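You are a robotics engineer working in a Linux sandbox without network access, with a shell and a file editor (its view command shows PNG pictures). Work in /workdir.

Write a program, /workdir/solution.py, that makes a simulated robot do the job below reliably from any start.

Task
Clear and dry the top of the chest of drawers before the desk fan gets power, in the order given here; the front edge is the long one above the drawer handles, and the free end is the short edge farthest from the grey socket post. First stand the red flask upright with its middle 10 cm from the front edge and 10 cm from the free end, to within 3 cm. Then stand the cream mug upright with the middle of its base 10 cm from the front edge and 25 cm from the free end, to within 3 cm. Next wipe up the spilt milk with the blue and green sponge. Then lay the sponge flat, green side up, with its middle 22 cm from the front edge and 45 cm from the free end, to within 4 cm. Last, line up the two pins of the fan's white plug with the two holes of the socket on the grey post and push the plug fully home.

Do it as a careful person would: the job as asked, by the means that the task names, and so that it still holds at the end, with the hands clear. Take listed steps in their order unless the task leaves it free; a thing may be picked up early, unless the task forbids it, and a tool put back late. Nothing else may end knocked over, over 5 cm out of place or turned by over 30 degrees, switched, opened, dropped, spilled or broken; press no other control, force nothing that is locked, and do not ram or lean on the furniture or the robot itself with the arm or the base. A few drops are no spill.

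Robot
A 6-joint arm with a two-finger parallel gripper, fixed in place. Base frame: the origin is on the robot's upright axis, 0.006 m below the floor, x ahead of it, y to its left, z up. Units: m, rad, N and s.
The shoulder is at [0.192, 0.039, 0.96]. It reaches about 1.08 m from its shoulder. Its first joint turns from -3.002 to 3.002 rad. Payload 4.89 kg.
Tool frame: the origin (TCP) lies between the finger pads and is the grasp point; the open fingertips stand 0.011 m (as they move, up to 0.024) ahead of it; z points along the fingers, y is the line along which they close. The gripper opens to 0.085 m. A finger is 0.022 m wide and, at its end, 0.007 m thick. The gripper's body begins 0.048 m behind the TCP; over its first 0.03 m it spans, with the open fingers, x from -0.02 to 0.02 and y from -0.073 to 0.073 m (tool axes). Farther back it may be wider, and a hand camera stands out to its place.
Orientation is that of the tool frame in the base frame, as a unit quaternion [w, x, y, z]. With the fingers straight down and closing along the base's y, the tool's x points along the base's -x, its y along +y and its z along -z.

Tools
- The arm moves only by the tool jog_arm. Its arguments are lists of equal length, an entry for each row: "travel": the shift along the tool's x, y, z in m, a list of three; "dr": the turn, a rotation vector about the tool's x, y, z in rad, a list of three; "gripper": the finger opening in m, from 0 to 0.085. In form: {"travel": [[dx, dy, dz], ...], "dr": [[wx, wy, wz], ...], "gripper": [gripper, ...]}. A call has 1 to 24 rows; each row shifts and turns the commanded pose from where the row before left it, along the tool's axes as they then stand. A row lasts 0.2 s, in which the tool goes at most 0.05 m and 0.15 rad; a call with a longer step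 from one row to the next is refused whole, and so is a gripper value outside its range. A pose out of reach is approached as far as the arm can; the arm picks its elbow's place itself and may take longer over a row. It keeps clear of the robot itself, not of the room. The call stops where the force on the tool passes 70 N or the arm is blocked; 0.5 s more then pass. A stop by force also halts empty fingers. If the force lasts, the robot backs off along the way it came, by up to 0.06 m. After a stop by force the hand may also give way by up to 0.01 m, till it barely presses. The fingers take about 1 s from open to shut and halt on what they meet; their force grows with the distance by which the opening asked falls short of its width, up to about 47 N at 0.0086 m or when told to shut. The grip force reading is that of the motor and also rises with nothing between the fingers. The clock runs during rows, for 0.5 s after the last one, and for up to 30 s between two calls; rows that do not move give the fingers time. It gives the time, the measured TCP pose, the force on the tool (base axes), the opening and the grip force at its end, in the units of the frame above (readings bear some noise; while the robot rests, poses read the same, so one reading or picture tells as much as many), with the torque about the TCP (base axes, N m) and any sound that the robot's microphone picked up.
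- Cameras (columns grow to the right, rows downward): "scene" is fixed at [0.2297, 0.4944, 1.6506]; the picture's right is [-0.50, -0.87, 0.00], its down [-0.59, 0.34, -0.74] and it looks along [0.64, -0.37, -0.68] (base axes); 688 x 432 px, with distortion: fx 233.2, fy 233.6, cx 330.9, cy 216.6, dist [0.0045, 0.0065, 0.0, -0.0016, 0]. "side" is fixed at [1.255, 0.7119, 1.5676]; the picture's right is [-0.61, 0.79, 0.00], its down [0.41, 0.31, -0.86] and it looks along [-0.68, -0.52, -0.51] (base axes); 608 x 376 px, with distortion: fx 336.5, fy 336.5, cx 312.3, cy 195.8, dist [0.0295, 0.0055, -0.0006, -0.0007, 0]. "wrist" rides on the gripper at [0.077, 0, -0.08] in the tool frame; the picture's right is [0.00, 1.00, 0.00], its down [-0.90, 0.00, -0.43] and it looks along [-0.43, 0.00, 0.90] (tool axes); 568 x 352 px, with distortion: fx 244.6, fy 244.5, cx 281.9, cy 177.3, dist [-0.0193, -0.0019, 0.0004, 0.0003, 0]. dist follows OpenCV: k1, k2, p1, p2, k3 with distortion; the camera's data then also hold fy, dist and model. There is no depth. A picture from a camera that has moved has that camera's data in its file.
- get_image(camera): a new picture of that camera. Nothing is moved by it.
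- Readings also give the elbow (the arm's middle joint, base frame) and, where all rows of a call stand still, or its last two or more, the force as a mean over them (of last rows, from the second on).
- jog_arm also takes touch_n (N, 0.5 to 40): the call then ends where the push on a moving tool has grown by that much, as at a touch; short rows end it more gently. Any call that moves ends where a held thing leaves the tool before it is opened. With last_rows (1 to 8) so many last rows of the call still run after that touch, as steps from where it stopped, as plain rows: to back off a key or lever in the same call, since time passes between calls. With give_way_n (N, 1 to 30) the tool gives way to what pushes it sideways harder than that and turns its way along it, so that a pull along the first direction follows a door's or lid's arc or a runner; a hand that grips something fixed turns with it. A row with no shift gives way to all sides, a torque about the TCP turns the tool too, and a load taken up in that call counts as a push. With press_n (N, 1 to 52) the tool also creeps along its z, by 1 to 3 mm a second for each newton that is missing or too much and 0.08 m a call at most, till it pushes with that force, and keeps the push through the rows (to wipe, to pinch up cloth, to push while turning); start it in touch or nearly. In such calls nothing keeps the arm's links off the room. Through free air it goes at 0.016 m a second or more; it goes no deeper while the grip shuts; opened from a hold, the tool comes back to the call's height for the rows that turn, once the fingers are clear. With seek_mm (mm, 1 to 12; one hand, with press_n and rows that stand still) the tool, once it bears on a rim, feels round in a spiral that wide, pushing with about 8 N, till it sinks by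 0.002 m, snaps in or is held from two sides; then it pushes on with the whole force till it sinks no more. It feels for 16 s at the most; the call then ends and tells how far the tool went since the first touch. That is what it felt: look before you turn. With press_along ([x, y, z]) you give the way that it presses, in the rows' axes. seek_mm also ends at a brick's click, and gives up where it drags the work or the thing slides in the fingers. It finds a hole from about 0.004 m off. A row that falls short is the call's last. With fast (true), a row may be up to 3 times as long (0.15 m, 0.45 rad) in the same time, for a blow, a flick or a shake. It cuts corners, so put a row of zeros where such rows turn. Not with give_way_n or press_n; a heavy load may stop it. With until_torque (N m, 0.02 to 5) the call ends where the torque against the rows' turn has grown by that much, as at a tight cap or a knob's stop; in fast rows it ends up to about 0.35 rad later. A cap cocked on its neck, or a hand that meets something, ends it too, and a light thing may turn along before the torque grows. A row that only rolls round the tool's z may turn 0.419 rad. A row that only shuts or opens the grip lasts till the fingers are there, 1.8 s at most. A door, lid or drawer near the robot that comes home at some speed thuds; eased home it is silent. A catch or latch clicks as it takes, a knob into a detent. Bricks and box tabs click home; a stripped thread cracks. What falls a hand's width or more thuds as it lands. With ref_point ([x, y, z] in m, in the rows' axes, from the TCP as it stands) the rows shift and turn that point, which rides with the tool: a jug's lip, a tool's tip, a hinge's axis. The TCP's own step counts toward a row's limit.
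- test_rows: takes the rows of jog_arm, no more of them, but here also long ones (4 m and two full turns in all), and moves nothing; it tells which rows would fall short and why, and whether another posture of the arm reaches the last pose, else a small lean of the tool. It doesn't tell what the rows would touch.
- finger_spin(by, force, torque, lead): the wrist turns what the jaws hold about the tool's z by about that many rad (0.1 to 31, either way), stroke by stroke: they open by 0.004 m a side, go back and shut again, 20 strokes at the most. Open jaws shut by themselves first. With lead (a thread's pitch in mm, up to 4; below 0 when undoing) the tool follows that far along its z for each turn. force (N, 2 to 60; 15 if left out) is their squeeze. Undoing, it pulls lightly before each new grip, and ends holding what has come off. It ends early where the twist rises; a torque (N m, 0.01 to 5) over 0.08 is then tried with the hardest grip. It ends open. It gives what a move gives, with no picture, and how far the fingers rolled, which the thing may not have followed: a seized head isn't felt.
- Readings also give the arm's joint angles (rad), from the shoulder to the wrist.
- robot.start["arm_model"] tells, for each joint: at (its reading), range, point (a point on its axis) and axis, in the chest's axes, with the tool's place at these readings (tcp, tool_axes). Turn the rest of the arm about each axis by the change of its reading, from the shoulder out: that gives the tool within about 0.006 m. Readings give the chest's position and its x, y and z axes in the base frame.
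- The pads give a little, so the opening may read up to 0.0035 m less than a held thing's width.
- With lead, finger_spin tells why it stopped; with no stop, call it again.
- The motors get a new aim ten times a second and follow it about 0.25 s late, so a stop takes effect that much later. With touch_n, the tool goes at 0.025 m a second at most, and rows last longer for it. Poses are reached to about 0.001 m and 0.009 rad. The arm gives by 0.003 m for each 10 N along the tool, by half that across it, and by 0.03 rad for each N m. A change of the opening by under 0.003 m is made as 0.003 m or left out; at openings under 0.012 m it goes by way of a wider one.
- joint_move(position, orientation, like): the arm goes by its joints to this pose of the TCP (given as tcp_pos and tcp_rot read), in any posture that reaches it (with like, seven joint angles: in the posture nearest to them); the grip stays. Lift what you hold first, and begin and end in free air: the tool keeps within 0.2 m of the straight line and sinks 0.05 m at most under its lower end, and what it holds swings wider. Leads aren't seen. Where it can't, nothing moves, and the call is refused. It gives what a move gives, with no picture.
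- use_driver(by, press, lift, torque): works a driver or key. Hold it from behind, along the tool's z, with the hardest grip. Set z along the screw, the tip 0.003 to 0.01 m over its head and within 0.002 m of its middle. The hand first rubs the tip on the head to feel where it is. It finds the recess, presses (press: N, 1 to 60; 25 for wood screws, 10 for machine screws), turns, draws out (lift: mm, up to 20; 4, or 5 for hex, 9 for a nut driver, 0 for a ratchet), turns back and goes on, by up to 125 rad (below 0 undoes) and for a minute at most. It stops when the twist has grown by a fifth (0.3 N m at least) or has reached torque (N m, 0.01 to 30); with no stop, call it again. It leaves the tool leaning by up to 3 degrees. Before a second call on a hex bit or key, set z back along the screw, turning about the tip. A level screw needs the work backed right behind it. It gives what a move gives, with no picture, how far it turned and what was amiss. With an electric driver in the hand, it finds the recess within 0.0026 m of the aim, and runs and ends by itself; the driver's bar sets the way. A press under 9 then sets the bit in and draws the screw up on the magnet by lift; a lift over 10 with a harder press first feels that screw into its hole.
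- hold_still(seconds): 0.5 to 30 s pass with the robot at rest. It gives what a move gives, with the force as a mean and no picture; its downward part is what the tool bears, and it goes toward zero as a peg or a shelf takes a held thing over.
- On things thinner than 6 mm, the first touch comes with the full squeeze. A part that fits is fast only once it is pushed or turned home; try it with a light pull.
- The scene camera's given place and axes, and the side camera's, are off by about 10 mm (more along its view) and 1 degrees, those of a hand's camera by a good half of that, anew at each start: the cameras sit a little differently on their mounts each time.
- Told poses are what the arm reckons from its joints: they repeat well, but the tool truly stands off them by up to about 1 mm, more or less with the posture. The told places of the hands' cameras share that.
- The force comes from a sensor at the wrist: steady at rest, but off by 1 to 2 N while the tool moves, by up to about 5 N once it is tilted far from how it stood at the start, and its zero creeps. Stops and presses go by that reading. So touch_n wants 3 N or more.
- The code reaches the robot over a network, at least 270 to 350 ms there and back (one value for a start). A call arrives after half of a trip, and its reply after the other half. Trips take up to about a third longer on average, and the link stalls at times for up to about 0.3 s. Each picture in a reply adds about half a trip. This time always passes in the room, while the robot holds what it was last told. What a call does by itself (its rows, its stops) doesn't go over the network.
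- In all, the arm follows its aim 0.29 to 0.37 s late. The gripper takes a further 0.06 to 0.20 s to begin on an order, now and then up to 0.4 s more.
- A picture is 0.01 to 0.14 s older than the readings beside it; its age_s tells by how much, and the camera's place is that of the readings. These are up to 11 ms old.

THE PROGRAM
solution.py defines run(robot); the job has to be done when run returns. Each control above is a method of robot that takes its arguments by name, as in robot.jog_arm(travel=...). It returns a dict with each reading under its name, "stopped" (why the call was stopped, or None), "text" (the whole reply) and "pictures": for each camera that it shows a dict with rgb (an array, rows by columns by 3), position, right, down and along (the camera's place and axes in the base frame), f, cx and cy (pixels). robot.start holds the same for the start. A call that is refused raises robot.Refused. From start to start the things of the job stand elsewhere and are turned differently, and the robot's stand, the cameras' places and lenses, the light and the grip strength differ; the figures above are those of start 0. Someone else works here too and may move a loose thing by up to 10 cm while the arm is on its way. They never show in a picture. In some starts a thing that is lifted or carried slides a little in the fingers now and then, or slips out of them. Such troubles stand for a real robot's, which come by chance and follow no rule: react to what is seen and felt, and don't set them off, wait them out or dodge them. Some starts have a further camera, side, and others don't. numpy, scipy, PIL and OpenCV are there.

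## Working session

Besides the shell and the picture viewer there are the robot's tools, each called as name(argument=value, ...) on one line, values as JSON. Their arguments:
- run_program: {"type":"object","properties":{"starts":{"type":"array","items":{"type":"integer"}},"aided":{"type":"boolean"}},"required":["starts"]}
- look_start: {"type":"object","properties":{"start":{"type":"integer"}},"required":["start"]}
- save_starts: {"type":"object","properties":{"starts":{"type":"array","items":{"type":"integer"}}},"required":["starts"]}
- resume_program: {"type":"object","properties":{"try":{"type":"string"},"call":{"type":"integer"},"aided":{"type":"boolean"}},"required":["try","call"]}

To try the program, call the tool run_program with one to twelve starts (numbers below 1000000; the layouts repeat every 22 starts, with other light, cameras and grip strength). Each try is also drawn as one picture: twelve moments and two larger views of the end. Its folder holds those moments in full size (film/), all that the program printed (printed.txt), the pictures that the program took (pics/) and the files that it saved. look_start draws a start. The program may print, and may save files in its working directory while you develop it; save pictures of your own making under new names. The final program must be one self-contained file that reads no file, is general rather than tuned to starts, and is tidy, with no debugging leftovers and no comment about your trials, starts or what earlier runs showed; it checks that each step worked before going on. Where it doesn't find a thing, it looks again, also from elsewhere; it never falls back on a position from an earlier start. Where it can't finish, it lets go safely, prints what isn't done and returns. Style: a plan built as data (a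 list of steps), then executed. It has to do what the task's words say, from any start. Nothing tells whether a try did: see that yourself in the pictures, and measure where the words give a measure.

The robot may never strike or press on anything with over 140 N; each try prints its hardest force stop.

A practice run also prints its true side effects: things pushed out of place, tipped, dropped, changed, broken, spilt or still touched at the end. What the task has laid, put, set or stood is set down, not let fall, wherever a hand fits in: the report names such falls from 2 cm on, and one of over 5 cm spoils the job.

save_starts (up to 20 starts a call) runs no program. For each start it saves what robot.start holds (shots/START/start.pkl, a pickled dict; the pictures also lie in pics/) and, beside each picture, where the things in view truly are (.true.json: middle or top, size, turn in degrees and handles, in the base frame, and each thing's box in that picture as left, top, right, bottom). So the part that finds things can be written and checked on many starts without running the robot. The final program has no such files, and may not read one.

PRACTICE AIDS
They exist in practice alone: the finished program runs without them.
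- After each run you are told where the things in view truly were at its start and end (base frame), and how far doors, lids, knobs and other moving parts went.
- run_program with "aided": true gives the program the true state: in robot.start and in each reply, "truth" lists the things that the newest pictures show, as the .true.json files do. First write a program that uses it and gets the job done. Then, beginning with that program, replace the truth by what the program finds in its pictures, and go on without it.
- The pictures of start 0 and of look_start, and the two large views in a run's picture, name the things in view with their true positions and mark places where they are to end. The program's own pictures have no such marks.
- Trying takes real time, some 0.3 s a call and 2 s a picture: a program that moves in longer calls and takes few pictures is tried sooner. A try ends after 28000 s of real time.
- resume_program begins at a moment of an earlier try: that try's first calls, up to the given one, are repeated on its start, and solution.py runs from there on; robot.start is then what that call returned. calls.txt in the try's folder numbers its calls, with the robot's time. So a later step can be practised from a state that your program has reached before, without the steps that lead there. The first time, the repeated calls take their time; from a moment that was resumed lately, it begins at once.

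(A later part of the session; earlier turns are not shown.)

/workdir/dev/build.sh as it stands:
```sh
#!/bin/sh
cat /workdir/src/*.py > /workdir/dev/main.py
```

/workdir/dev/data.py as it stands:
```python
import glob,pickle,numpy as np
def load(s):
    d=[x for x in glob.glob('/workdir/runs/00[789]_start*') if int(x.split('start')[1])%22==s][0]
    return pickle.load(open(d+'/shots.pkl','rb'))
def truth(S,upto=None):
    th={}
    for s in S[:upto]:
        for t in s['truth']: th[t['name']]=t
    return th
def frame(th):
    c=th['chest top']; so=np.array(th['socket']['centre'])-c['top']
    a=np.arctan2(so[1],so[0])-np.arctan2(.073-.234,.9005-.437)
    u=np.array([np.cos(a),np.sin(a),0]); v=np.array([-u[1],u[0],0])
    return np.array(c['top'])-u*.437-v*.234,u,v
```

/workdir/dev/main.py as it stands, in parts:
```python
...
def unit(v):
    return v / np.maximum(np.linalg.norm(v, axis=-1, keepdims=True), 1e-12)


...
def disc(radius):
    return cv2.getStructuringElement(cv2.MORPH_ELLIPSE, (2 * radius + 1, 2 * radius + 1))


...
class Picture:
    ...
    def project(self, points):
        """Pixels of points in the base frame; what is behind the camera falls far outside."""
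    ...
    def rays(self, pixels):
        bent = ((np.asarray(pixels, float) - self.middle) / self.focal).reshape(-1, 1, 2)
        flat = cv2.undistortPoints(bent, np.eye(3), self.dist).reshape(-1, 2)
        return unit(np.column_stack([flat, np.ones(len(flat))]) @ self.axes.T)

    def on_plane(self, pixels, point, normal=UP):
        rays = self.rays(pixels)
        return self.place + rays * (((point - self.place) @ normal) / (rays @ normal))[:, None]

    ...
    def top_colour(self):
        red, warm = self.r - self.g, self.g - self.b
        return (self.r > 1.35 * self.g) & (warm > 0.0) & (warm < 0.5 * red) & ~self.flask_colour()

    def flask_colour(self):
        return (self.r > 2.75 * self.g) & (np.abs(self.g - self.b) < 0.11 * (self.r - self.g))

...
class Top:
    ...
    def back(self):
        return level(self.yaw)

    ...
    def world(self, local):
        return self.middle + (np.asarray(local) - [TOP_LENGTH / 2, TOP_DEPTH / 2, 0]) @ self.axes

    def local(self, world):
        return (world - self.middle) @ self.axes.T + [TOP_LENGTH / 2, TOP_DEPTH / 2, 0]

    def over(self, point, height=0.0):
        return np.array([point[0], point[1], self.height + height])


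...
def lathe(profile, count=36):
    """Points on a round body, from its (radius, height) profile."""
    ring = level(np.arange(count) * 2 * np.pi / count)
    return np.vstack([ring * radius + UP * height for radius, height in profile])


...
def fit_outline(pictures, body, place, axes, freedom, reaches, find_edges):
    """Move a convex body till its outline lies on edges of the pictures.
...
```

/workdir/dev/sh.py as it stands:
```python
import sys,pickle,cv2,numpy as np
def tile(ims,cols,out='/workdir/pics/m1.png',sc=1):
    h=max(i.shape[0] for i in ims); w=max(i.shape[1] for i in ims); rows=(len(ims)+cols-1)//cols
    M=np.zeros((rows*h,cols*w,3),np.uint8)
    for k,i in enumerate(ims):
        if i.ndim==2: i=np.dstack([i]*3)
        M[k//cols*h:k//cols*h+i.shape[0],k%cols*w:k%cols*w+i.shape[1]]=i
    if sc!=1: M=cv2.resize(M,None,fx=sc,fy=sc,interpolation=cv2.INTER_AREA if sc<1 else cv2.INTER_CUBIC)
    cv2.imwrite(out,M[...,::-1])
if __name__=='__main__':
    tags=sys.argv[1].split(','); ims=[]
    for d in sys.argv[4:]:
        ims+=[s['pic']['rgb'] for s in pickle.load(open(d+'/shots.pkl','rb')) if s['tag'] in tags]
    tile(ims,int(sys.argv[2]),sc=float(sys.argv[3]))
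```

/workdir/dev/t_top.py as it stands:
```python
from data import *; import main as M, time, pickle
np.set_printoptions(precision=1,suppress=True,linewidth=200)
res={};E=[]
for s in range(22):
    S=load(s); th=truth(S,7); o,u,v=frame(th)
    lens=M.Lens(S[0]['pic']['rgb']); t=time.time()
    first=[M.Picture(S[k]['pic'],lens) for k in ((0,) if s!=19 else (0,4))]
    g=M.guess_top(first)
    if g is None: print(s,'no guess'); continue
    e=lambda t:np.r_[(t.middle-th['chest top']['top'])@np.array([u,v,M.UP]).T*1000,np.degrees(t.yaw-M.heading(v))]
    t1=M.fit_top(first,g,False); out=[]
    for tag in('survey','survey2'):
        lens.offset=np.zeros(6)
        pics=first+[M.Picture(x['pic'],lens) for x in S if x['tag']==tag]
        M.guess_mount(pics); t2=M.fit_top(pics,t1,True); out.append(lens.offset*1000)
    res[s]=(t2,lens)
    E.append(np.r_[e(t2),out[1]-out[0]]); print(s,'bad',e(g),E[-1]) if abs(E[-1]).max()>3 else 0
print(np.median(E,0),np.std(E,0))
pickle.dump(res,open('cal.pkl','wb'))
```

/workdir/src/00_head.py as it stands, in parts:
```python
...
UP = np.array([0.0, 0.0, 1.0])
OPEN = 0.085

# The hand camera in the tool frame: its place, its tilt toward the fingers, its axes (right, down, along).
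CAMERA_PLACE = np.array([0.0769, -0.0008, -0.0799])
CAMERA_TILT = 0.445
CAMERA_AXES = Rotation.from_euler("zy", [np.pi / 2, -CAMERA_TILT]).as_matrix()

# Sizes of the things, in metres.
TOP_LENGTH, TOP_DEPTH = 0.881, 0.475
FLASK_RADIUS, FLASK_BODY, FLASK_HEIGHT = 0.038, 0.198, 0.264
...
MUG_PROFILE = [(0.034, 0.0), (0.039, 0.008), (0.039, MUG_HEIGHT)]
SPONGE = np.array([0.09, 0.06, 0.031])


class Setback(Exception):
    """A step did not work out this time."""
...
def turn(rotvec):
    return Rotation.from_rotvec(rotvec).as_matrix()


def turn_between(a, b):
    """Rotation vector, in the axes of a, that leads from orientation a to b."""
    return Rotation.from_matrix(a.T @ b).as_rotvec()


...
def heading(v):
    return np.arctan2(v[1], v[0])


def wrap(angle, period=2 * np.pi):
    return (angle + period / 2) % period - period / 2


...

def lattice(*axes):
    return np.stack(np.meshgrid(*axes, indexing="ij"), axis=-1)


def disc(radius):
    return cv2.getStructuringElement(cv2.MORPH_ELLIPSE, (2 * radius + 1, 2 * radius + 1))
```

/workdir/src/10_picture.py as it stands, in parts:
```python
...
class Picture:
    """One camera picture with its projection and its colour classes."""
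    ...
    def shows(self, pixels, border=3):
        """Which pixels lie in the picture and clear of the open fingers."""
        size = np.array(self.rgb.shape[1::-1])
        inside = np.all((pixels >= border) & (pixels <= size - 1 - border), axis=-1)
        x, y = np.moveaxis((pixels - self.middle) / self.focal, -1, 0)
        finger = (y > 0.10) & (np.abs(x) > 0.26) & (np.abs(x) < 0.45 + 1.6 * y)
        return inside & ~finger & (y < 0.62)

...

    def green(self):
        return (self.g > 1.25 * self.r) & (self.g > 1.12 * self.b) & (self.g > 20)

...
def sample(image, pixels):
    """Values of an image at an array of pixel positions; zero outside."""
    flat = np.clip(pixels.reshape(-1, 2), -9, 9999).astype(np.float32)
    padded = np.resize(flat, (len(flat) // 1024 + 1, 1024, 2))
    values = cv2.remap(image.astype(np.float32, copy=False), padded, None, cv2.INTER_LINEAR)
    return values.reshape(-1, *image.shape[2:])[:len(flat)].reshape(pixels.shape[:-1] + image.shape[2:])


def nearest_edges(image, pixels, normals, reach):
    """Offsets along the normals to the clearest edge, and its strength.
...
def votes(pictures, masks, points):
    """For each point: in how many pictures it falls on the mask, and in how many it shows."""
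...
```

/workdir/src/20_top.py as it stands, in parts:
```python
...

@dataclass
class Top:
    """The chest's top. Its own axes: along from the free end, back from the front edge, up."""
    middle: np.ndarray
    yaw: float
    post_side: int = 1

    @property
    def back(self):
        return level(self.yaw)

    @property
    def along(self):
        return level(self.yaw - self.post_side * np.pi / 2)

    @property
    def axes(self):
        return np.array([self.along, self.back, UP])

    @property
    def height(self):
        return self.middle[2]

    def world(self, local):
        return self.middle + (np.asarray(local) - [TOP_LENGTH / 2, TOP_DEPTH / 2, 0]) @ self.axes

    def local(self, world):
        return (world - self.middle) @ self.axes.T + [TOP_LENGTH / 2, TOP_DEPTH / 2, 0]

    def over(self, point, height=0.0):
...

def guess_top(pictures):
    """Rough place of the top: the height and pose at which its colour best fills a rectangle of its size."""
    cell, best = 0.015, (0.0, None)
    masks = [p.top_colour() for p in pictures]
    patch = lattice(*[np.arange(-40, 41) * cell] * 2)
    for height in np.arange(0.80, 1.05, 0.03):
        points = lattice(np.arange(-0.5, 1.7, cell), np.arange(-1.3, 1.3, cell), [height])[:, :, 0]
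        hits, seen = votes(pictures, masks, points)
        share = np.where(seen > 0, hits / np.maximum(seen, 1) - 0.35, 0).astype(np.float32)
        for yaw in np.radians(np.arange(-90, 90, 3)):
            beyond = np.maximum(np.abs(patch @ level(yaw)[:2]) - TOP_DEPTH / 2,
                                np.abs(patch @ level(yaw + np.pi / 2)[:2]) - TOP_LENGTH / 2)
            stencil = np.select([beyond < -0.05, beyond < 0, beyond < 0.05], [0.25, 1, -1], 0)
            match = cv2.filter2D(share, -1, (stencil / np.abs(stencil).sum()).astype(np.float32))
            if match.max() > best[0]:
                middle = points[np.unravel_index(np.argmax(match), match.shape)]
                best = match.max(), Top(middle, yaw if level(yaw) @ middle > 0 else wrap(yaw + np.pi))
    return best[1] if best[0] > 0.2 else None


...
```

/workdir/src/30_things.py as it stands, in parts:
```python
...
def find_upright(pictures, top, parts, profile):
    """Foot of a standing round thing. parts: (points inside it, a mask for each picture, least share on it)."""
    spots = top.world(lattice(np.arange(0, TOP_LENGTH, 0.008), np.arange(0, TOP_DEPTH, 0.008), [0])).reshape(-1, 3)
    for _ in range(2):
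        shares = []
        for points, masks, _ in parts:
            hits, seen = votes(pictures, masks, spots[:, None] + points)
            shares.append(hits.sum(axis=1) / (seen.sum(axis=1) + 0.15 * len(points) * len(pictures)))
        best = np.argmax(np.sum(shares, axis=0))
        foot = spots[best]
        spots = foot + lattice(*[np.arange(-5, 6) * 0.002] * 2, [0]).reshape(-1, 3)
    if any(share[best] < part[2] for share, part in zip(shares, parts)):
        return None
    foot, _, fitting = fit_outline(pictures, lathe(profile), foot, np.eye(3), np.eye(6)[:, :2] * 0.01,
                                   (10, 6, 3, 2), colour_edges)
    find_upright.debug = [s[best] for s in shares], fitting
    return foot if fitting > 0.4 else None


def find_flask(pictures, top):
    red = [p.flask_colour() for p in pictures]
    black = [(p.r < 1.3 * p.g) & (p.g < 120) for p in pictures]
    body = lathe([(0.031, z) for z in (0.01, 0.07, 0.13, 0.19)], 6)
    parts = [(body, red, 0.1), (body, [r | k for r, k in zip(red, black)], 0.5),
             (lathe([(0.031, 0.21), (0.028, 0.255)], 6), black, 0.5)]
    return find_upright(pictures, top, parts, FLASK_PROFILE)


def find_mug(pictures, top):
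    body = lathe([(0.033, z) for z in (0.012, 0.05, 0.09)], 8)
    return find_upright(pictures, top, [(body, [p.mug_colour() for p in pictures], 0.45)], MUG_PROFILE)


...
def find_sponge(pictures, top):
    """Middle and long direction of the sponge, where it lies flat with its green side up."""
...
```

View /workdir/pics/m1.png

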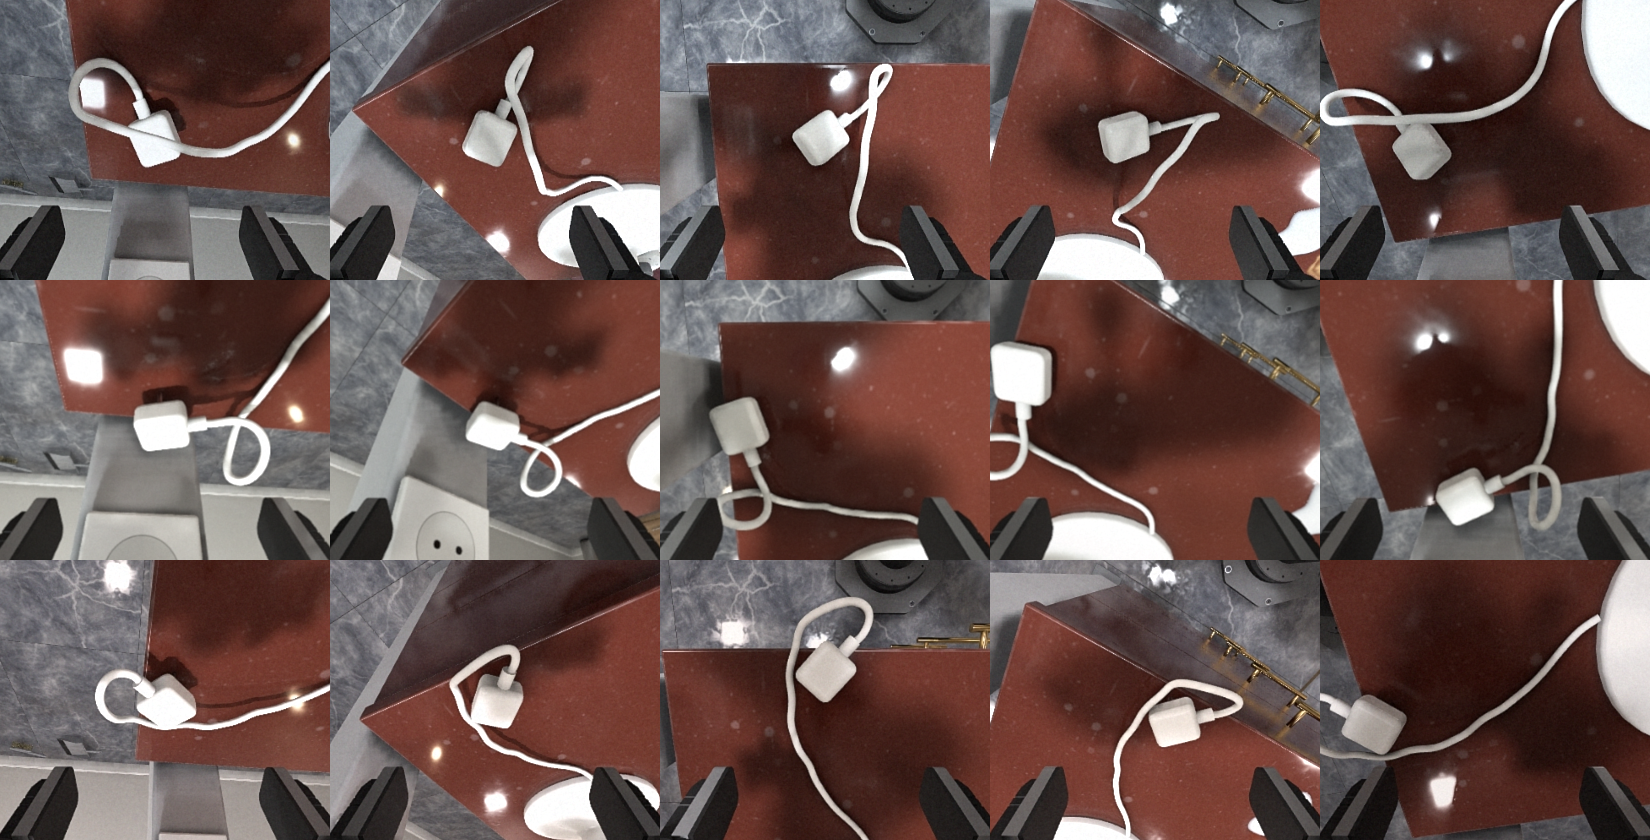

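```bash
cd /workdir && python3 - <<'E'
import re
p='src/10_picture.py'; s=open(p).read()
s=s.replace('''    def green(self):''','''    def pale(self):
        return (self.b > 0.78 * self.r) & (self.b < 1.08 * self.r) & (self.g > 95)

    def green(self):''')
open(p,'w').write(s)
p='src/00_head.py'; s=open(p).read()
s=s.replace('''SPONGE = np.array([0.09, 0.06, 0.031])
''','''SPONGE = np.array([0.09, 0.06, 0.031])
PLUG = np.array([0.036, 0.040, 0.024])
PLUG_ROUNDING, PIN_LENGTH, PIN_GAP = 0.005, 0.019, 0.019
''')
open(p,'w').write(s)
E
cat > src/40_plug.py <<'E'
# ---------------------------------------------------------------- plug and socket
# The plug's axes: x along its row of pins, y from its cord to its nose, z from its pins to its back.

def rounded_box(size, rounding):
    ball = lathe([(np.cos(a), np.sin(a)) for a in np.radians([-89, -60, -30, -1, 1, 30, 60, 89])], 16)
    ball = ball @ turn(UP * np.pi / 16)
    return np.sign(ball) * (size / 2 - rounding) + ball * rounding


PLUG_BODY = rounded_box(PLUG, PLUG_ROUNDING)
PIN_TIPS = lattice([-PIN_GAP / 2, PIN_GAP / 2], [0], [-PLUG[2] / 2 - PIN_LENGTH]).reshape(-1, 3)


def pale_share(pictures, points):
    """For each point, the share of the pictures in which something white covers it."""
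    hits, seen = votes(pictures, [p.pale() for p in pictures], points)
    return hits / np.maximum(seen, 0.6 * len(pictures))


def guess_plug(pictures, top):
    """Rough places of white lumps as large as the plug, the likeliest first."""
    points = top.world(lattice(np.arange(-0.04, TOP_LENGTH + 0.04, 0.004), np.arange(-0.04, TOP_DEPTH + 0.04, 0.004),
                               [0.013, 0.022, 0.031]))
    solid = pale_share(pictures, points) ** 2
    score = ndimage.uniform_filter(solid, (7, 7, 1)) - 1.3 * ndimage.uniform_filter(solid, (25, 25, 1))
    guesses = []
    while score.max() > 0.25:
        guesses.append(points[np.unravel_index(np.argmax(score), score.shape)])
        guess_plug.debug.append(round(float(score.max()),2))
        score[np.linalg.norm(points - guesses[-1], axis=-1) < 0.06] = 0
    return guesses


def pale_edges(picture, pixels, normals, reach):
    offsets, strength = nearest_edges(np.sqrt(picture.rgb[..., 1] + 8), pixels, normals, reach)
    inside = sample(picture.pale(), pixels + (offsets[:, None] - 2.5) * normals) > 0.5
    return offsets, picture.shows(pixels), inside & (strength > 0.6)


def find_plug(pictures, top, guess):
    """Middle and axes of the plug's body where it rests near the guess."""
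    cell, half = 0.002, 0.06
    corner = top.over(guess) - [half, half, 0]
    solid = pale_share(pictures, corner + lattice(*[np.arange(0, 2 * half, cell)] * 2, np.arange(0, 0.07, cell))) ** 3
    shell = lattice(*[[-1, 0, 1]] * 3).reshape(-1, 3)
    stem = lattice([0], -PLUG[1] / 2 - np.array([0.006, 0.01, 0.014, 0.018]), [0]).reshape(-1, 3)
    probes = np.vstack([shell * (PLUG / 2 - 0.003), shell * (PLUG / 2 + 0.003), stem])
    weights = np.r_[np.full(27, 1 / 27), np.full(27, -0.7 / 27), np.full(4, 0.1)]
    rests = [turn([a, 0, 0]) for a in np.radians([-90, -32, -16, 0, 14, 28, 180])]
    rests += [turn([0, a, 0]) for a in (-np.pi / 2, np.pi / 2)]
    shifts = lattice(*[np.arange(-0.012, 0.0121, 0.002)] * 2, [0]).reshape(-1, 3)
    fits = []
    for rest in rests:
        places = top.over(guess, -np.min(np.vstack([PLUG_BODY, PIN_TIPS]) @ rest[2])) + shifts
        turned = turn(np.radians(np.arange(0, 360, 10))[:, None] * UP) @ rest
        points = places[:, None, None] + probes @ turned.transpose(0, 2, 1)
        score = ndimage.map_coordinates(solid, np.moveaxis((points - corner) / cell, -1, 0), order=0) @ weights
        i, j = np.unravel_index(np.argmax(score), score.shape)
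        fits.append((score[i, j], places[i], turned[j]))
    best = 0.0, None
    for _, place, axes in sorted(fits, key=lambda fit: -fit[0])[:4]:
        place, axes, fitting = fit_outline(pictures, PLUG_BODY, place, axes, np.diag(np.repeat([0.003, 0.15], 3)),
                                           (6, 4, 3, 2, 2), pale_edges)
        filling = ndimage.map_coordinates(solid, ((place + probes @ axes.T - corner) / cell).T, order=1) @ weights
        if fitting + filling > best[0]:
            best = fitting + filling, (place, axes)
            find_plug.debug = fitting, filling
    return best[1]


E
dev/build.sh; cd dev; cat > t_plug.py <<'E'
from data import *; import main as M, cv2, sys, time
from sh import tile
cal=pickle.load(open('cal.pkl','rb')); ims=[]; res={}
np.set_printoptions(precision=2,suppress=True,linewidth=200)
for s in range(22):
    S=load(s); top,lens=cal[s]; idx=[i for i,x in enumerate(S) if x['tag']=='plug']
    sv=[M.Picture(x['pic'],lens) for x in S if x['tag']=='survey2']; sv=[sv[i] for i in (0,3,4,5)]
    pv=[M.Picture(S[i]['pic'],lens) for i in idx]; t=truth(S,idx[-1]+1)['desk fan plug']
    M.guess_plug.debug=[]; t0=time.time(); g=M.guess_plug(sv,top); t1=time.time()
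    p,R=M.find_plug(pv,top,g[0]); res[s]=(p,R)
    print(s,M.guess_plug.debug,np.round((g[0]-p)*1000),'err',((p-.0095*R[:,2]-t['centre'])*1000).round(1),'yaw %.1f'%np.degrees(M.wrap(M.heading(R[:,0])-np.radians(t['yaw']))),'tilt',t['tilt'],'nose %.1f roll %.1f'%(np.degrees(np.arcsin(R[2,1])),np.degrees(np.arcsin(R[2,0]))),'tip %.1f'%(((p+M.PIN_TIPS@R.T)[:,2].mean()-top.height)*1000),np.array(M.find_plug.debug))
print(t1-t0,time.time()-t1)
pickle.dump(res,open('plug.pkl','wb'))
E
python3 t_plug.py
```

```text
0 [0.67, 0.58, 0.54, 0.43, 0.4, 0.33, 0.3, 0.29, 0.29, 0.27] [-3.  3. -1.] err [-0.3  0.2  0.2] yaw -0.0 tilt 7 nose 8.3 roll 0.2 tip 1.3 [0.93 1.15]
1 [0.68, 0.51, 0.43, 0.41, 0.4, 0.4, 0.35, 0.34, 0.31, 0.31, 0.26, 0.25, 0.25] [ -1.  -4. -17.] err [-0.8  0.3  0.7] yaw 0.1 tilt 18 nose -17.7 roll 0.5 tip 0.4 [0.84 1.07]
2 [0.71, 0.52, 0.44, 0.37, 0.35, 0.33, 0.31, 0.3, 0.29, 0.28, 0.28, 0.28, 0.27] [  7.  -8. -18.] err [-0.   2.3 -1.1] yaw 5.1 tilt 1 nose -4.3 roll 1.8 tip -0.4 [0.76 0.71]
3 [0.72, 0.54, 0.48, 0.44, 0.42, 0.37, 0.35, 0.31, 0.29, 0.26, 0.26, 0.26] [ 1. -2.  5.] err [ 0.2 -0.4  0.8] yaw 0.7 tilt 32 nose 32.0 roll -0.1 tip 0.2 [0.9  1.13]
4 [0.75, 0.52, 0.41, 0.41, 0.39, 0.34, 0.34, 0.32, 0.32, 0.3, 0.27] [0. 6. 2.] err [ 0.3  0.6 -0.8] yaw 1.8 tilt 27 nose 29.1 roll -0.6 tip 2.1 [0.86 1.1 ]
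5 [0.59, 0.53, 0.42, 0.36, 0.34, 0.34, 0.33, 0.31, 0.29, 0.28, 0.27] [7. 0. 3.] err [-0.3 -0.4  0.5] yaw -0.1 tilt 28 nose 29.4 roll -0.3 tip 0.7 [0.95 1.17]
6 [0.66, 0.53, 0.41, 0.41, 0.36, 0.33, 0.32, 0.31, 0.3, 0.3, 0.29, 0.29, 0.28, 0.28, 0.26, 0.26, 0.25] [ 4.  3. -8.] err [-0.6 -0.5 -2. ] yaw -0.1 tilt 7 nose 6.5 roll 1.0 tip -0.5 [0.87 1.17]
7 [0.73, 0.54, 0.34, 0.32, 0.3, 0.3, 0.3, 0.29, 0.28, 0.27, 0.26] [  7.  -4. -18.] err [-0.   0.   0.8] yaw -1.9 tilt 3 nose 4.8 roll 4.4 tip -0.2 [0.93 0.98]
8 [0.56, 0.55, 0.46, 0.42, 0.39, 0.36, 0.35, 0.34, 0.33, 0.32, 0.27, 0.26] [-0.  0. -9.] err [ 0.4  0.3 -0.4] yaw -0.5 tilt 1 nose -1.2 roll 1.3 tip -0.1 [0.84 1.12]
9 [0.7, 0.53, 0.45, 0.44, 0.4, 0.4, 0.39, 0.35, 0.35, 0.34, 0.31, 0.28, 0.27, 0.27] [ 1. -3.  3.] err [-0.5 -0.5  1.5] yaw 0.5 tilt 32 nose 33.8 roll 0.2 tip 2.0 [0.87 1.1 ]
10 [0.57, 0.54, 0.41, 0.39, 0.37, 0.34, 0.33, 0.33, 0.32, 0.28, 0.27, 0.27] [ -0.   1. -10.] err [-0.8  0.4  0.2] yaw 0.6 tilt 0 nose -0.9 roll 2.0 tip 0.6 [0.91 1.03]
11 [0.76, 0.52, 0.46, 0.44, 0.42, 0.41, 0.35, 0.32, 0.28, 0.27, 0.27, 0.26, 0.26, 0.25] [  1.  -3. -17.] err [-0.4  0.  -1. ] yaw 0.4 tilt 1 nose -0.3 roll -0.0 tip -0.5 [0.94 1.18]
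12 [0.66, 0.53, 0.42, 0.39, 0.37, 0.37, 0.36, 0.33, 0.32, 0.27, 0.26] [ -1.  -0. -18.] err [ 0.4 -0.6 -0.2] yaw -0.3 tilt 3 nose 4.1 roll -0.0 tip -0.1 [0.87 1.05]
13 [0.72, 0.51, 0.41, 0.36, 0.36, 0.33, 0.3, 0.3, 0.29, 0.27, 0.27, 0.26, 0.26] [  0.  -4. -18.] err [0.4 0.6 0.6] yaw -0.3 tilt 5 nose 3.5 roll 0.2 tip -0.2 [0.88 1.15]
14 [0.66, 0.53, 0.44, 0.42, 0.39, 0.38, 0.37, 0.36, 0.33, 0.33, 0.29, 0.25] [ 1.  4. -9.] err [-0.1  0.4  1.4] yaw 0.0 tilt 0 nose 1.4 roll 2.3 tip 0.5 [0.93 1.  ]
15 [0.71, 0.52, 0.51, 0.46, 0.42, 0.4, 0.29, 0.29, 0.27, 0.27, 0.26] [-2. -1. -9.] err [-0.3  0.4  0.2] yaw 0.3 tilt 0 nose -0.8 roll 2.1 tip 0.5 [0.92 1.1 ]
16 [0.72, 0.58, 0.54, 0.33, 0.32, 0.26, 0.26] [ 1. -2. -5.] err [ 0.3 -0.3 -0.4] yaw 0.3 tilt 32 nose 31.5 roll -0.1 tip 0.7 [0.81 0.98]
17 [0.67, 0.54, 0.48, 0.47, 0.44, 0.43, 0.43, 0.37, 0.33, 0.3, 0.28] [ 5. -6. -0.] err [ 0.7 -0.3  0.2] yaw 0.2 tilt 1 nose 0.7 roll -1.0 tip 0.3 [0.91 1.15]
18 [0.76, 0.52, 0.5, 0.43, 0.41, 0.3, 0.27] [ 2. -2. -9.] err [-0.4  0.2  0. ] yaw 0.5 tilt 1 nose -0.1 roll -1.2 tip -0.0 [0.91 1.08]
19 [0.67, 0.53, 0.35, 0.35, 0.3, 0.26, 0.26] [  0.  -3. -19.] err [-0.2  0.7  0.9] yaw 0.6 tilt 1 nose 1.6 roll -1.3 tip 0.9 [0.87 1.14]
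20 [0.7, 0.53, 0.5, 0.49, 0.41, 0.39, 0.35, 0.34, 0.3] [  4.   0. -10.] err [-0.4  0.7  0.4] yaw 0.9 tilt 1 nose 0.2 roll 4.3 tip 0.7 [0.85 1.07]
21 [0.77, 0.53, 0.46, 0.44, 0.41, 0.38, 0.32, 0.32, 0.31, 0.3, 0.3, 0.29, 0.27, 0.27, 0.27, 0.25] [  1.  -4. -19.] err [ 0.9 -0.4  1.2] yaw 0.2 tilt 1 nose -0.8 roll -0.9 tip 1.2 [0.9  1.16]
0.0833125114440918 0.3099393844604492
```

```bash
cd /workdir && grep -n "Lens(" dev/t_top.py; python3 - <<'E'
p='src/40_plug.py'; s=open(p).read()
s=s.replace('''    guesses = []
    while score.max() > 0.25:''','''    score[ndimage.maximum_filter(ndimage.uniform_filter(solid, (17, 17, 1)) > 0.85, (21, 21, 5))] = 0
    guesses = []
    while score.max() > 0.35:''')
s+='''def find_holes(picture, top):
    """Pixels of the socket's holes: a level pair of dark dots on a plain plate at the post's end of the top."""
    ground = cv2.morphologyEx(picture.g, cv2.MORPH_CLOSE, disc(8))
    dark = 1 - picture.g / ground
    labels, count = ndimage.label((dark > 0.25) & (ground > 70))
    dots = np.reshape(ndimage.center_of_mass(dark - 0.25, labels, range(1, count + 1)), (-1, 2))[:, ::-1]
    dots = dots[picture.shows(dots)]
    if len(dots) < 2:
        return None
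    points = top.local(picture.on_plane(dots, top.world([TOP_LENGTH + 0.01, 0, 0]), top.along))
    ring = lathe([(0.019, 0), (0.034, 0), (0.001, 0)], 12)[:, [2, 0, 1]]
    best = 0.15, None
    for i, j in np.argwhere(np.linalg.norm(points - points[:, None] - [0, PIN_GAP, 0], axis=2) < 0.004):
        middle = (points[i] + points[j]) / 2
        if 0.04 < middle[2] < 0.3 and -0.05 < middle[1] < TOP_DEPTH + 0.05:
            plate = sample(picture.g, picture.project(top.world(middle + ring)))
            unevenness = plate.std() / max(plate.mean() - sample(picture.g, dots[[i, j]]).max(), 1) / 2
            if unevenness < best[0]:
                best = unevenness, dots[[i, j]]
    find_holes.debug = best[0]
    return best[1]


def find_socket(pictures, top):
    """The point between the socket's holes, where the lines of sight from two or more pictures meet."""
    sights = [(p.place, unit(p.rays(holes).sum(axis=0))) for p in pictures
              if (holes := find_holes(p, top)) is not None]
    if len(sights) < 2:
        return None
    across = np.vstack([np.eye(3) - np.outer(ray, ray) for _, ray in sights])
    offsets = np.concatenate([eye - ray * (eye @ ray) for eye, ray in sights])
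    point = np.linalg.lstsq(across, offsets, rcond=None)[0]
    return point if np.abs(across @ point - offsets).max() < 0.004 else None


'''
open(p,'w').write(s)
E
dev/build.sh; cd dev; cat > t_sock.py <<'E'
from data import *; import main as M, cv2, sys, time
from sh import tile
cal=pickle.load(open('cal.pkl','rb')); ims=[]; res={}
np.set_printoptions(precision=2,suppress=True,linewidth=200)
for s in range(22):
    S=load(s); top,lens=cal[s]
    sv=[M.Picture(x['pic'],lens) for x in S if x['tag']=='survey2']
    pv=[M.Picture(x['pic'],lens) for x in S if x['tag']=='socket']; t=np.array(truth(S)['socket']['centre'])
    M.guess_plug.debug=[]; M.guess_plug([sv[i] for i in (0,3,4,5)],top)
    d=[]
    for p in sv+pv:
        h=M.find_holes(p,top); d.append('-' if h is None else '%d'%(100*M.find_holes.debug))
    f=lambda r:None if r is None else ((r-t)@top.axes.T*1000).round(1)
    res[s]=so=M.find_socket(pv,top)
    print(s,M.guess_plug.debug[:2],' '.join(d),f(M.find_socket(sv,top)),f(so))
    if s==10:
        for p in [sv[3],sv[4],sv[5]]+pv+[M.Picture(x['pic'],lens) for x in S if x['tag']=='plug'][2:3]:
            im=p.rgb.clip(0,255).astype(np.uint8).copy()
            for lo,hi in (([0,-.042,-.042],[.022,.042,.042]),([.022,-.05,-.13],[.122,.05,.09])):
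                c=M.lattice(*zip(lo,hi)).reshape(-1,3); px=p.project(so+c@top.axes)
                for i in range(8):
                    for j in range(i):
                        if (c[i]!=c[j]).sum()==1: cv2.line(im,tuple(px[i].round().astype(int).tolist()),tuple(px[j].round().astype(int).tolist()),(0,255,0),1)
            ims.append(im)
tile(ims,3); pickle.dump(res,open('sock.pkl','wb'))
E
python3 t_sock.py
```

```text
6:    lens=M.Lens(S[0]['pic']['rgb']); t=time.time()
0 [0.67, 0.54] - - - - - 5 5 3 None [-11.4  -0.5   0.5]
1 [0.68, 0.51] - - - - - 5 3 3 None [-11.3  -1.4   0.2]
2 [0.71, 0.44] - - - - 7 - 3 2 None [-13.2  -0.7  -0.2]
3 [0.72, 0.54] - - - - - 4 3 3 None [-11.7  -0.3   0.3]
4 [0.75, 0.52] - - - - - 3 4 3 None [-11.7   0.5   0.1]
5 [0.59, 0.53] - - - 3 - 4 3 2 [-12.5  -0.6   1.9] [-10.1  -0.1  -0.4]
6 [0.66, 0.53] - - - - - 6 5 3 None [-10.6  -0.5  -2.7]
7 [0.73, 0.54] - - - - 10 3 3 2 [-12.6   0.5   2.2] [-11.6   0.5   1. ]
8 [0.56, 0.55] - - - - - 4 3 3 None [-11.3   0.2  -1.4]
9 [0.7, 0.53] - - - - - 5 4 3 None [-11.2  -0.6  -0.1]
10 [0.57, 0.54] - - - - - 6 3 3 None [-11.2   0.   -0.6]
11 [0.76, 0.52] - - - - - 4 3 3 None [-10.9   0.5  -0.4]
12 [0.66, 0.53] - - - - - 6 4 4 None [-10.4  -0.2   0.2]
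13 [0.72, 0.41] - - - 14 - 4 3 2 [-11.2   0.4  -1.7] [-11.3  -0.1   0. ]
14 [0.66, 0.53] - - - - - 6 3 3 None [-11.1  -0.3   1. ]
15 [0.71, 0.52] - - - - - 4 3 3 None [-10.1  -0.4   0.1]
16 [0.72, 0.58] - - - - - 4 3 3 None [-11.3  -0.   -1.1]
17 [0.67, 0.54] - - - 3 - 4 3 3 [-13.1   0.3   1. ] [-10.7  -0.1  -0.3]
18 [0.76, 0.52] - - - - - 6 3 4 None [-10.4  -0.   -0.1]
19 [0.67, 0.53] - - - - - 4 3 3 None [-11.    0.2  -0.4]
20 [0.7, 0.53] - - - - - 4 4 3 None [-10.7  -0.2   0.5]
21 [0.77, 0.53] - - - - - 5 4 3 None [-12.    0.1   1.1]
```

View /workdir/pics/m1.png

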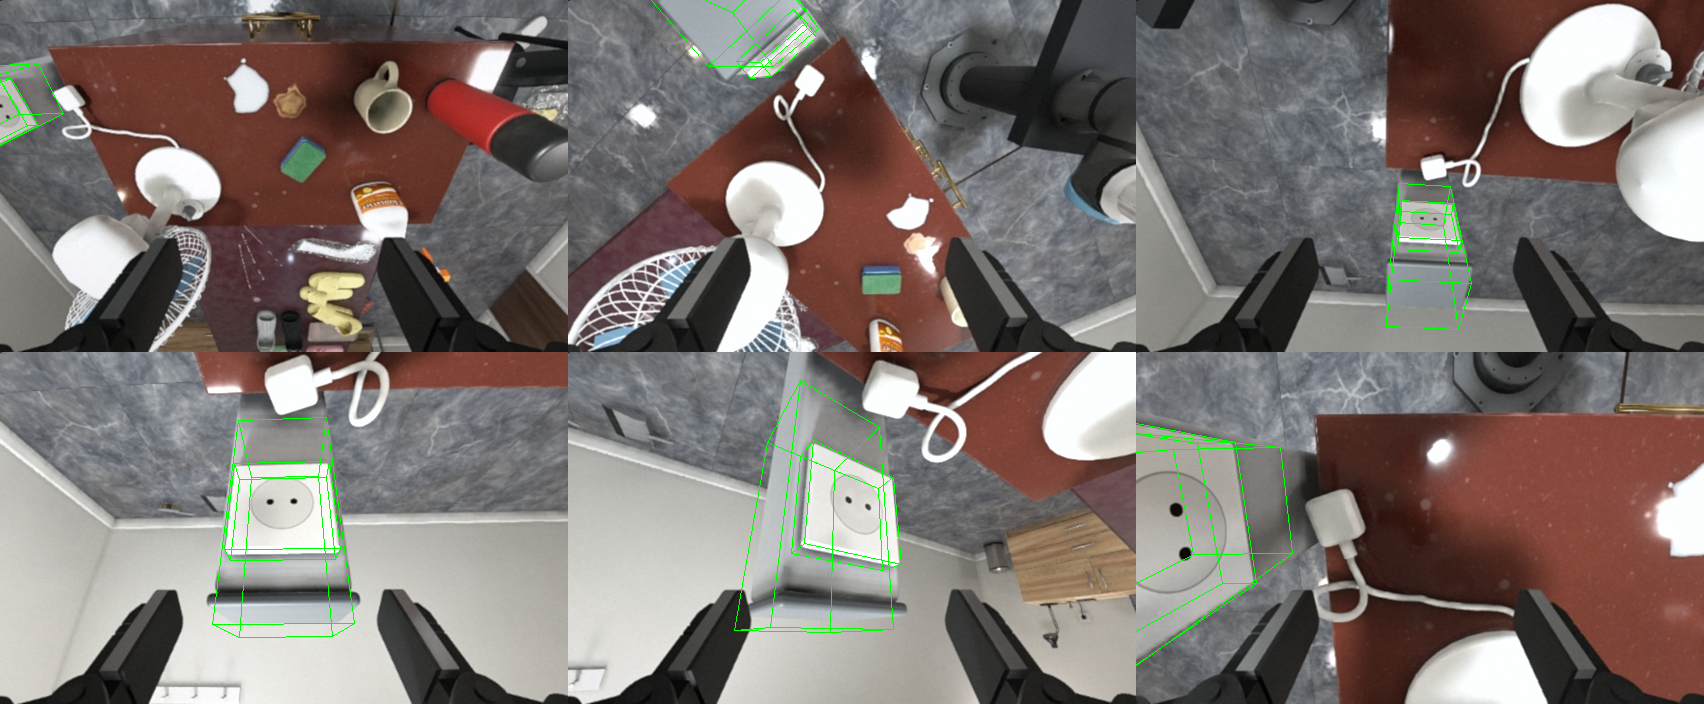

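```bash
cd /workdir && for d in runs/00[789]_start*; do echo -n "$(basename $d | cut -d_ -f2): "; grep -E "^(LIFT|SET|SLIP|MOVED|TOUCH)" $d/log.txt | python3 -c "
import sys,re
o=[]
for l in sys.stdin:
    n=[float(x) for x in re.findall(r'-?\d+\.\d*(?:e-?\d+)?',l)]; k=l.split()[0]; w='F' if 'flask' in l else 'M'
    if k=='LIFT': o.append('%s fz%.0f h%.0f'%(w,n[2],n[-1]*1000))
    elif k=='SET': o.append('set%.0f;'%(n[0]*1000))
    elif k=='MOVED': o.append('MOVED%s %s'%(' late' if 'late' in l else '',w))
    else: o.append(k)
print(' '.join(o))"; done; grep -n -B3 -A6 "^SLIP" runs/007_start22/log.txt runs/00[89]*/log.txt | cut -c1-260 | head -20
```

```text
start1: F fz-9 h32 set2; MOVED late M M fz-3 h34 set1;
start10: F fz-8 h32 set2; M fz-3 h34 set0;
start22: F fz-8 h33 set2; M fz-4 h36 set-2;
start11: F fz-7 h34 set2; M fz-3 h34 set1;
start12: F fz-9 h33 set1; M fz-3 h34 set2;
start2: F fz-8 h33 set39; F fz-8 h33 set1; M fz-3 h36 set-0;
start3: F fz-9 h32 set2; M fz-3 h35 set4;
start4: F fz-8 h33 set3; M fz-3 h34 set0;
start5: F fz-9 h33 set2; M fz-3 h34 set-0;
start6: F fz-8 h34 set1; M fz-3 h32 set6;
start7: F fz-8 h33 set2; M fz-3 h34 set1;
start8: F fz-9 h33 set1; M fz-3 h35 set-1;
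start9: F fz-8 h33 set2; M fz-3 h32 set2;
start13: F fz-8 h33 set2; M fz-3 h36 set-1;
start14: F fz-9 h33 set2; M fz-3 h34 set9;
start15: F fz3 h0 set37; M fz-3 h38 set-3;
start16: F fz-8 h33 set38; F fz-8 h33 set1; M fz-3 h35 set-0;
start17: F fz-8 h34 set1; M fz-3 h34 set1;
start18: F fz-8 h33 set2; M fz-3 h35 set-0;
start19: MOVED F F fz0 h-10 set-14; M fz-3 h35 set16;
start20: F fz-9 h33 set2; M fz-3 h34 set1;
start21: F fz-8 h34 set37; F fz-8 h34 set1; M fz-3 h31 set3;
```

```bash
cd /workdir && python3 - <<'E'
p='src/00_head.py'; s=open(p).read()
s=s.replace('''OPEN = 0.085
''','''OPEN = 0.085

# The arm: the point on its first axis at shoulder height, and the lengths of its links.
BASE = np.array([0.06, 0.0, 0.96])
UPPER_ARM, FOREARM, SIDESTEP, WRIST_LINK, HAND_LENGTH = 0.425, 0.392, 0.134, 0.1, 0.242
''')
s=s.replace('''def lattice(*axes):''','''@dataclass
class Pose:
    place: np.ndarray
    axes: np.ndarray

    def of(self, points):
        return self.place + np.asarray(points) @ self.axes.T

    def __matmul__(self, other):
        return Pose(self.of(other.place), self.axes @ other.axes)

    def inverse(self):
        return Pose(-self.place @ self.axes, self.axes.T)

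    def moved(self, shift):
        return Pose(self.place + shift, self.axes)

    def backed(self, distance):
        return self.moved(-distance * self.axes[:, 2])


def line(start, end, step, turn_step=0.14):
    """Poses on the straight way from one pose to another, the first left out."""
    shift, rotvec = end.place - start.place, turn_between(start.axes, end.axes)
    count = int(max(np.linalg.norm(shift) / step, np.linalg.norm(rotvec) / turn_step)) + 1
    return [Pose(start.place + shift * k / count, start.axes @ turn(rotvec * k / count)) for k in range(1, count + 1)]


def lattice(*axes):''')
s=s.replace('''def disc(radius):''','''def block(low, high, step):
    """Points that fill a box."""
    return lattice(*[np.linspace(a, b, int((b - a) / step + 1.5)) for a, b in zip(low, high)]).reshape(-1, 3)


def disc(radius):''')
open(p,'w').write(s)
p='src/30_things.py'; s=open(p).read()
s=s.replace("    find_upright.debug = [s[best] for s in shares], fitting\n","")
s=s.replace('''    red = [p.flask_colour() for p in pictures]
''','''    red = [p.flask_colour() for p in pictures]
''').replace("(body, red, 0.1)","(body, red, 0.02)")
s+='''def find_clutter(pictures, top, known):
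    """Points that fill the tall things on the top, as far as no picture shows the top behind them.

    known holds the places of things that are accounted for otherwise.
    """
    cell = 0.0125
    local = lattice(np.arange(-0.1, TOP_LENGTH + 0.1, cell), np.arange(-0.1, TOP_DEPTH + 0.1, cell),
                    np.arange(0.01, TALLEST, cell))
    points = top.world(local)
    bare = [cv2.morphologyEx(p.top_colour().astype(np.uint8), cv2.MORPH_OPEN, disc(3)) for p in pictures]
    filled = votes(pictures, bare, points)[0] < 0.5
    feet = filled[..., 0] & top.holds(points[:, :, 0], 0.01)
    for place in known:
        feet &= np.linalg.norm((points[:, :, 0] - place)[..., :2], axis=-1) > 0.06
    labels, count = ndimage.label(ndimage.binary_opening(feet, np.ones((3, 3))))
    near = np.zeros(feet.shape, bool)
    for foot in (labels == k + 1 for k in range(count)):
        if filled[foot][:, :10].all(axis=1).any():
            near |= ndimage.distance_transform_edt(~foot) <= ndimage.distance_transform_edt(foot).max()
    return points[filled & near[..., None]]


'''
open(p,'w').write(s)
p='src/20_top.py'; s=open(p).read()
s=s.replace('''

def guess_top(''','''
    def holds(self, points, border=0.0):
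        """Which points lie over the top, at least this far inside its edges."""
        half = np.array([TOP_LENGTH, TOP_DEPTH]) / 2
        return np.all(np.abs(self.local(points)[..., :2] - half) < half - border, axis=-1)


def guess_top(''',1)
open(p,'w').write(s)
p='src/00_head.py'; s=open(p).read()
s=s.replace("TOP_LENGTH, TOP_DEPTH = 0.881, 0.475","TOP_LENGTH, TOP_DEPTH, TALLEST = 0.881, 0.475, 0.41")
open(p,'w').write(s)
E
dev/build.sh; cd dev; cat > t_clut.py <<'E'
from data import *; import main as M, cv2, sys, time
from sh import tile
cal=pickle.load(open('cal.pkl','rb')); ims=[]
for s in (0,2,3,7,10,13,16,20):
    S=load(s); top,lens=cal[s]
    sv=[M.Picture(x['pic'],lens) for x in S[:7]]
    k=[M.find_flask(sv,top),M.find_mug(sv,top),M.find_sponge(sv,top)[0]]
    for pics,kn in ((sv[:2],[]),(sv,k)):
        t=time.time(); c=top.local(M.find_clutter(pics,top,kn)); t=time.time()-t
        H=np.zeros((88,56,3),np.uint8); i=((c[:,:2]+.1)/.0125).round().astype(int)
        for ch,(a,b) in enumerate(((.3,.41),(.15,.3),(0,.1))):
            m=(c[:,2]>a)&(c[:,2]<b); H[i[m,0],i[m,1],ch]=255
        im=cv2.resize(H.transpose(1,0,2)[::-1].copy(),None,fx=4,fy=4,interpolation=0)
        cv2.rectangle(im,(34,190),(34+282,190-152),(128,128,128)); cv2.circle(im,(34+225,190-98),43,(255,128,0)); ims.append(im)
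print(t); tile(ims,4)
for s in range(22):
    S=load(s); top,lens=cal[s]; o=[]
    for i,x in enumerate(S):
        if x['tag']=='vacuum flask':
            r=M.find_flask([M.Picture(x['pic'],lens)],top)
            o.append('-' if r is None else '%.0f'%(1000*np.linalg.norm((r-truth(S,i+1)['vacuum flask']['centre'])[:2])))
    print(s,' '.join(o),end=' | ')
E
python3 t_clut.py
```

```text
0.0920572280883789
0 1 0 1 | 1 2 1 0 | 2 1 1 0 1 0 1 | 3 - - 1 | 4 1 1 1 | 5 1 1 1 | 6 1 2 0 | 7 1 1 1 | 8 2 1 1 | 9 1 1 1 | 10 1 1 1 | 11 - - 0 | 12 1 1 1 | 13 1 1 1 | 14 - - 1 | 15 1 1 - | 16 2 2 - 2 2 1 | 17 1 1 1 | 18 1 0 1 | 19 - - - | 20 1 0 1 | 21 1 1 1 1 1 1 | 
```

```bash
cd /workdir/dev; cat > t_x.py <<'E'
from data import *; import main as M, cv2, sys, time
from sh import tile
cal=pickle.load(open('cal.pkl','rb')); ims=[]
for s,k in ((3,0),(11,0),(14,1),(15,2)):
    S=load(s); top,lens=cal[s]
    x=[x for x in S if x['tag']=='vacuum flask'][k]; ims.append(x['pic']['rgb'][:,108:460])
a=cv2.imread('/workdir/pics/m1.png')[...,::-1]
tile([a,np.hstack(ims)],1)
E
python3 t_x.py
```

```text
(no output)
```

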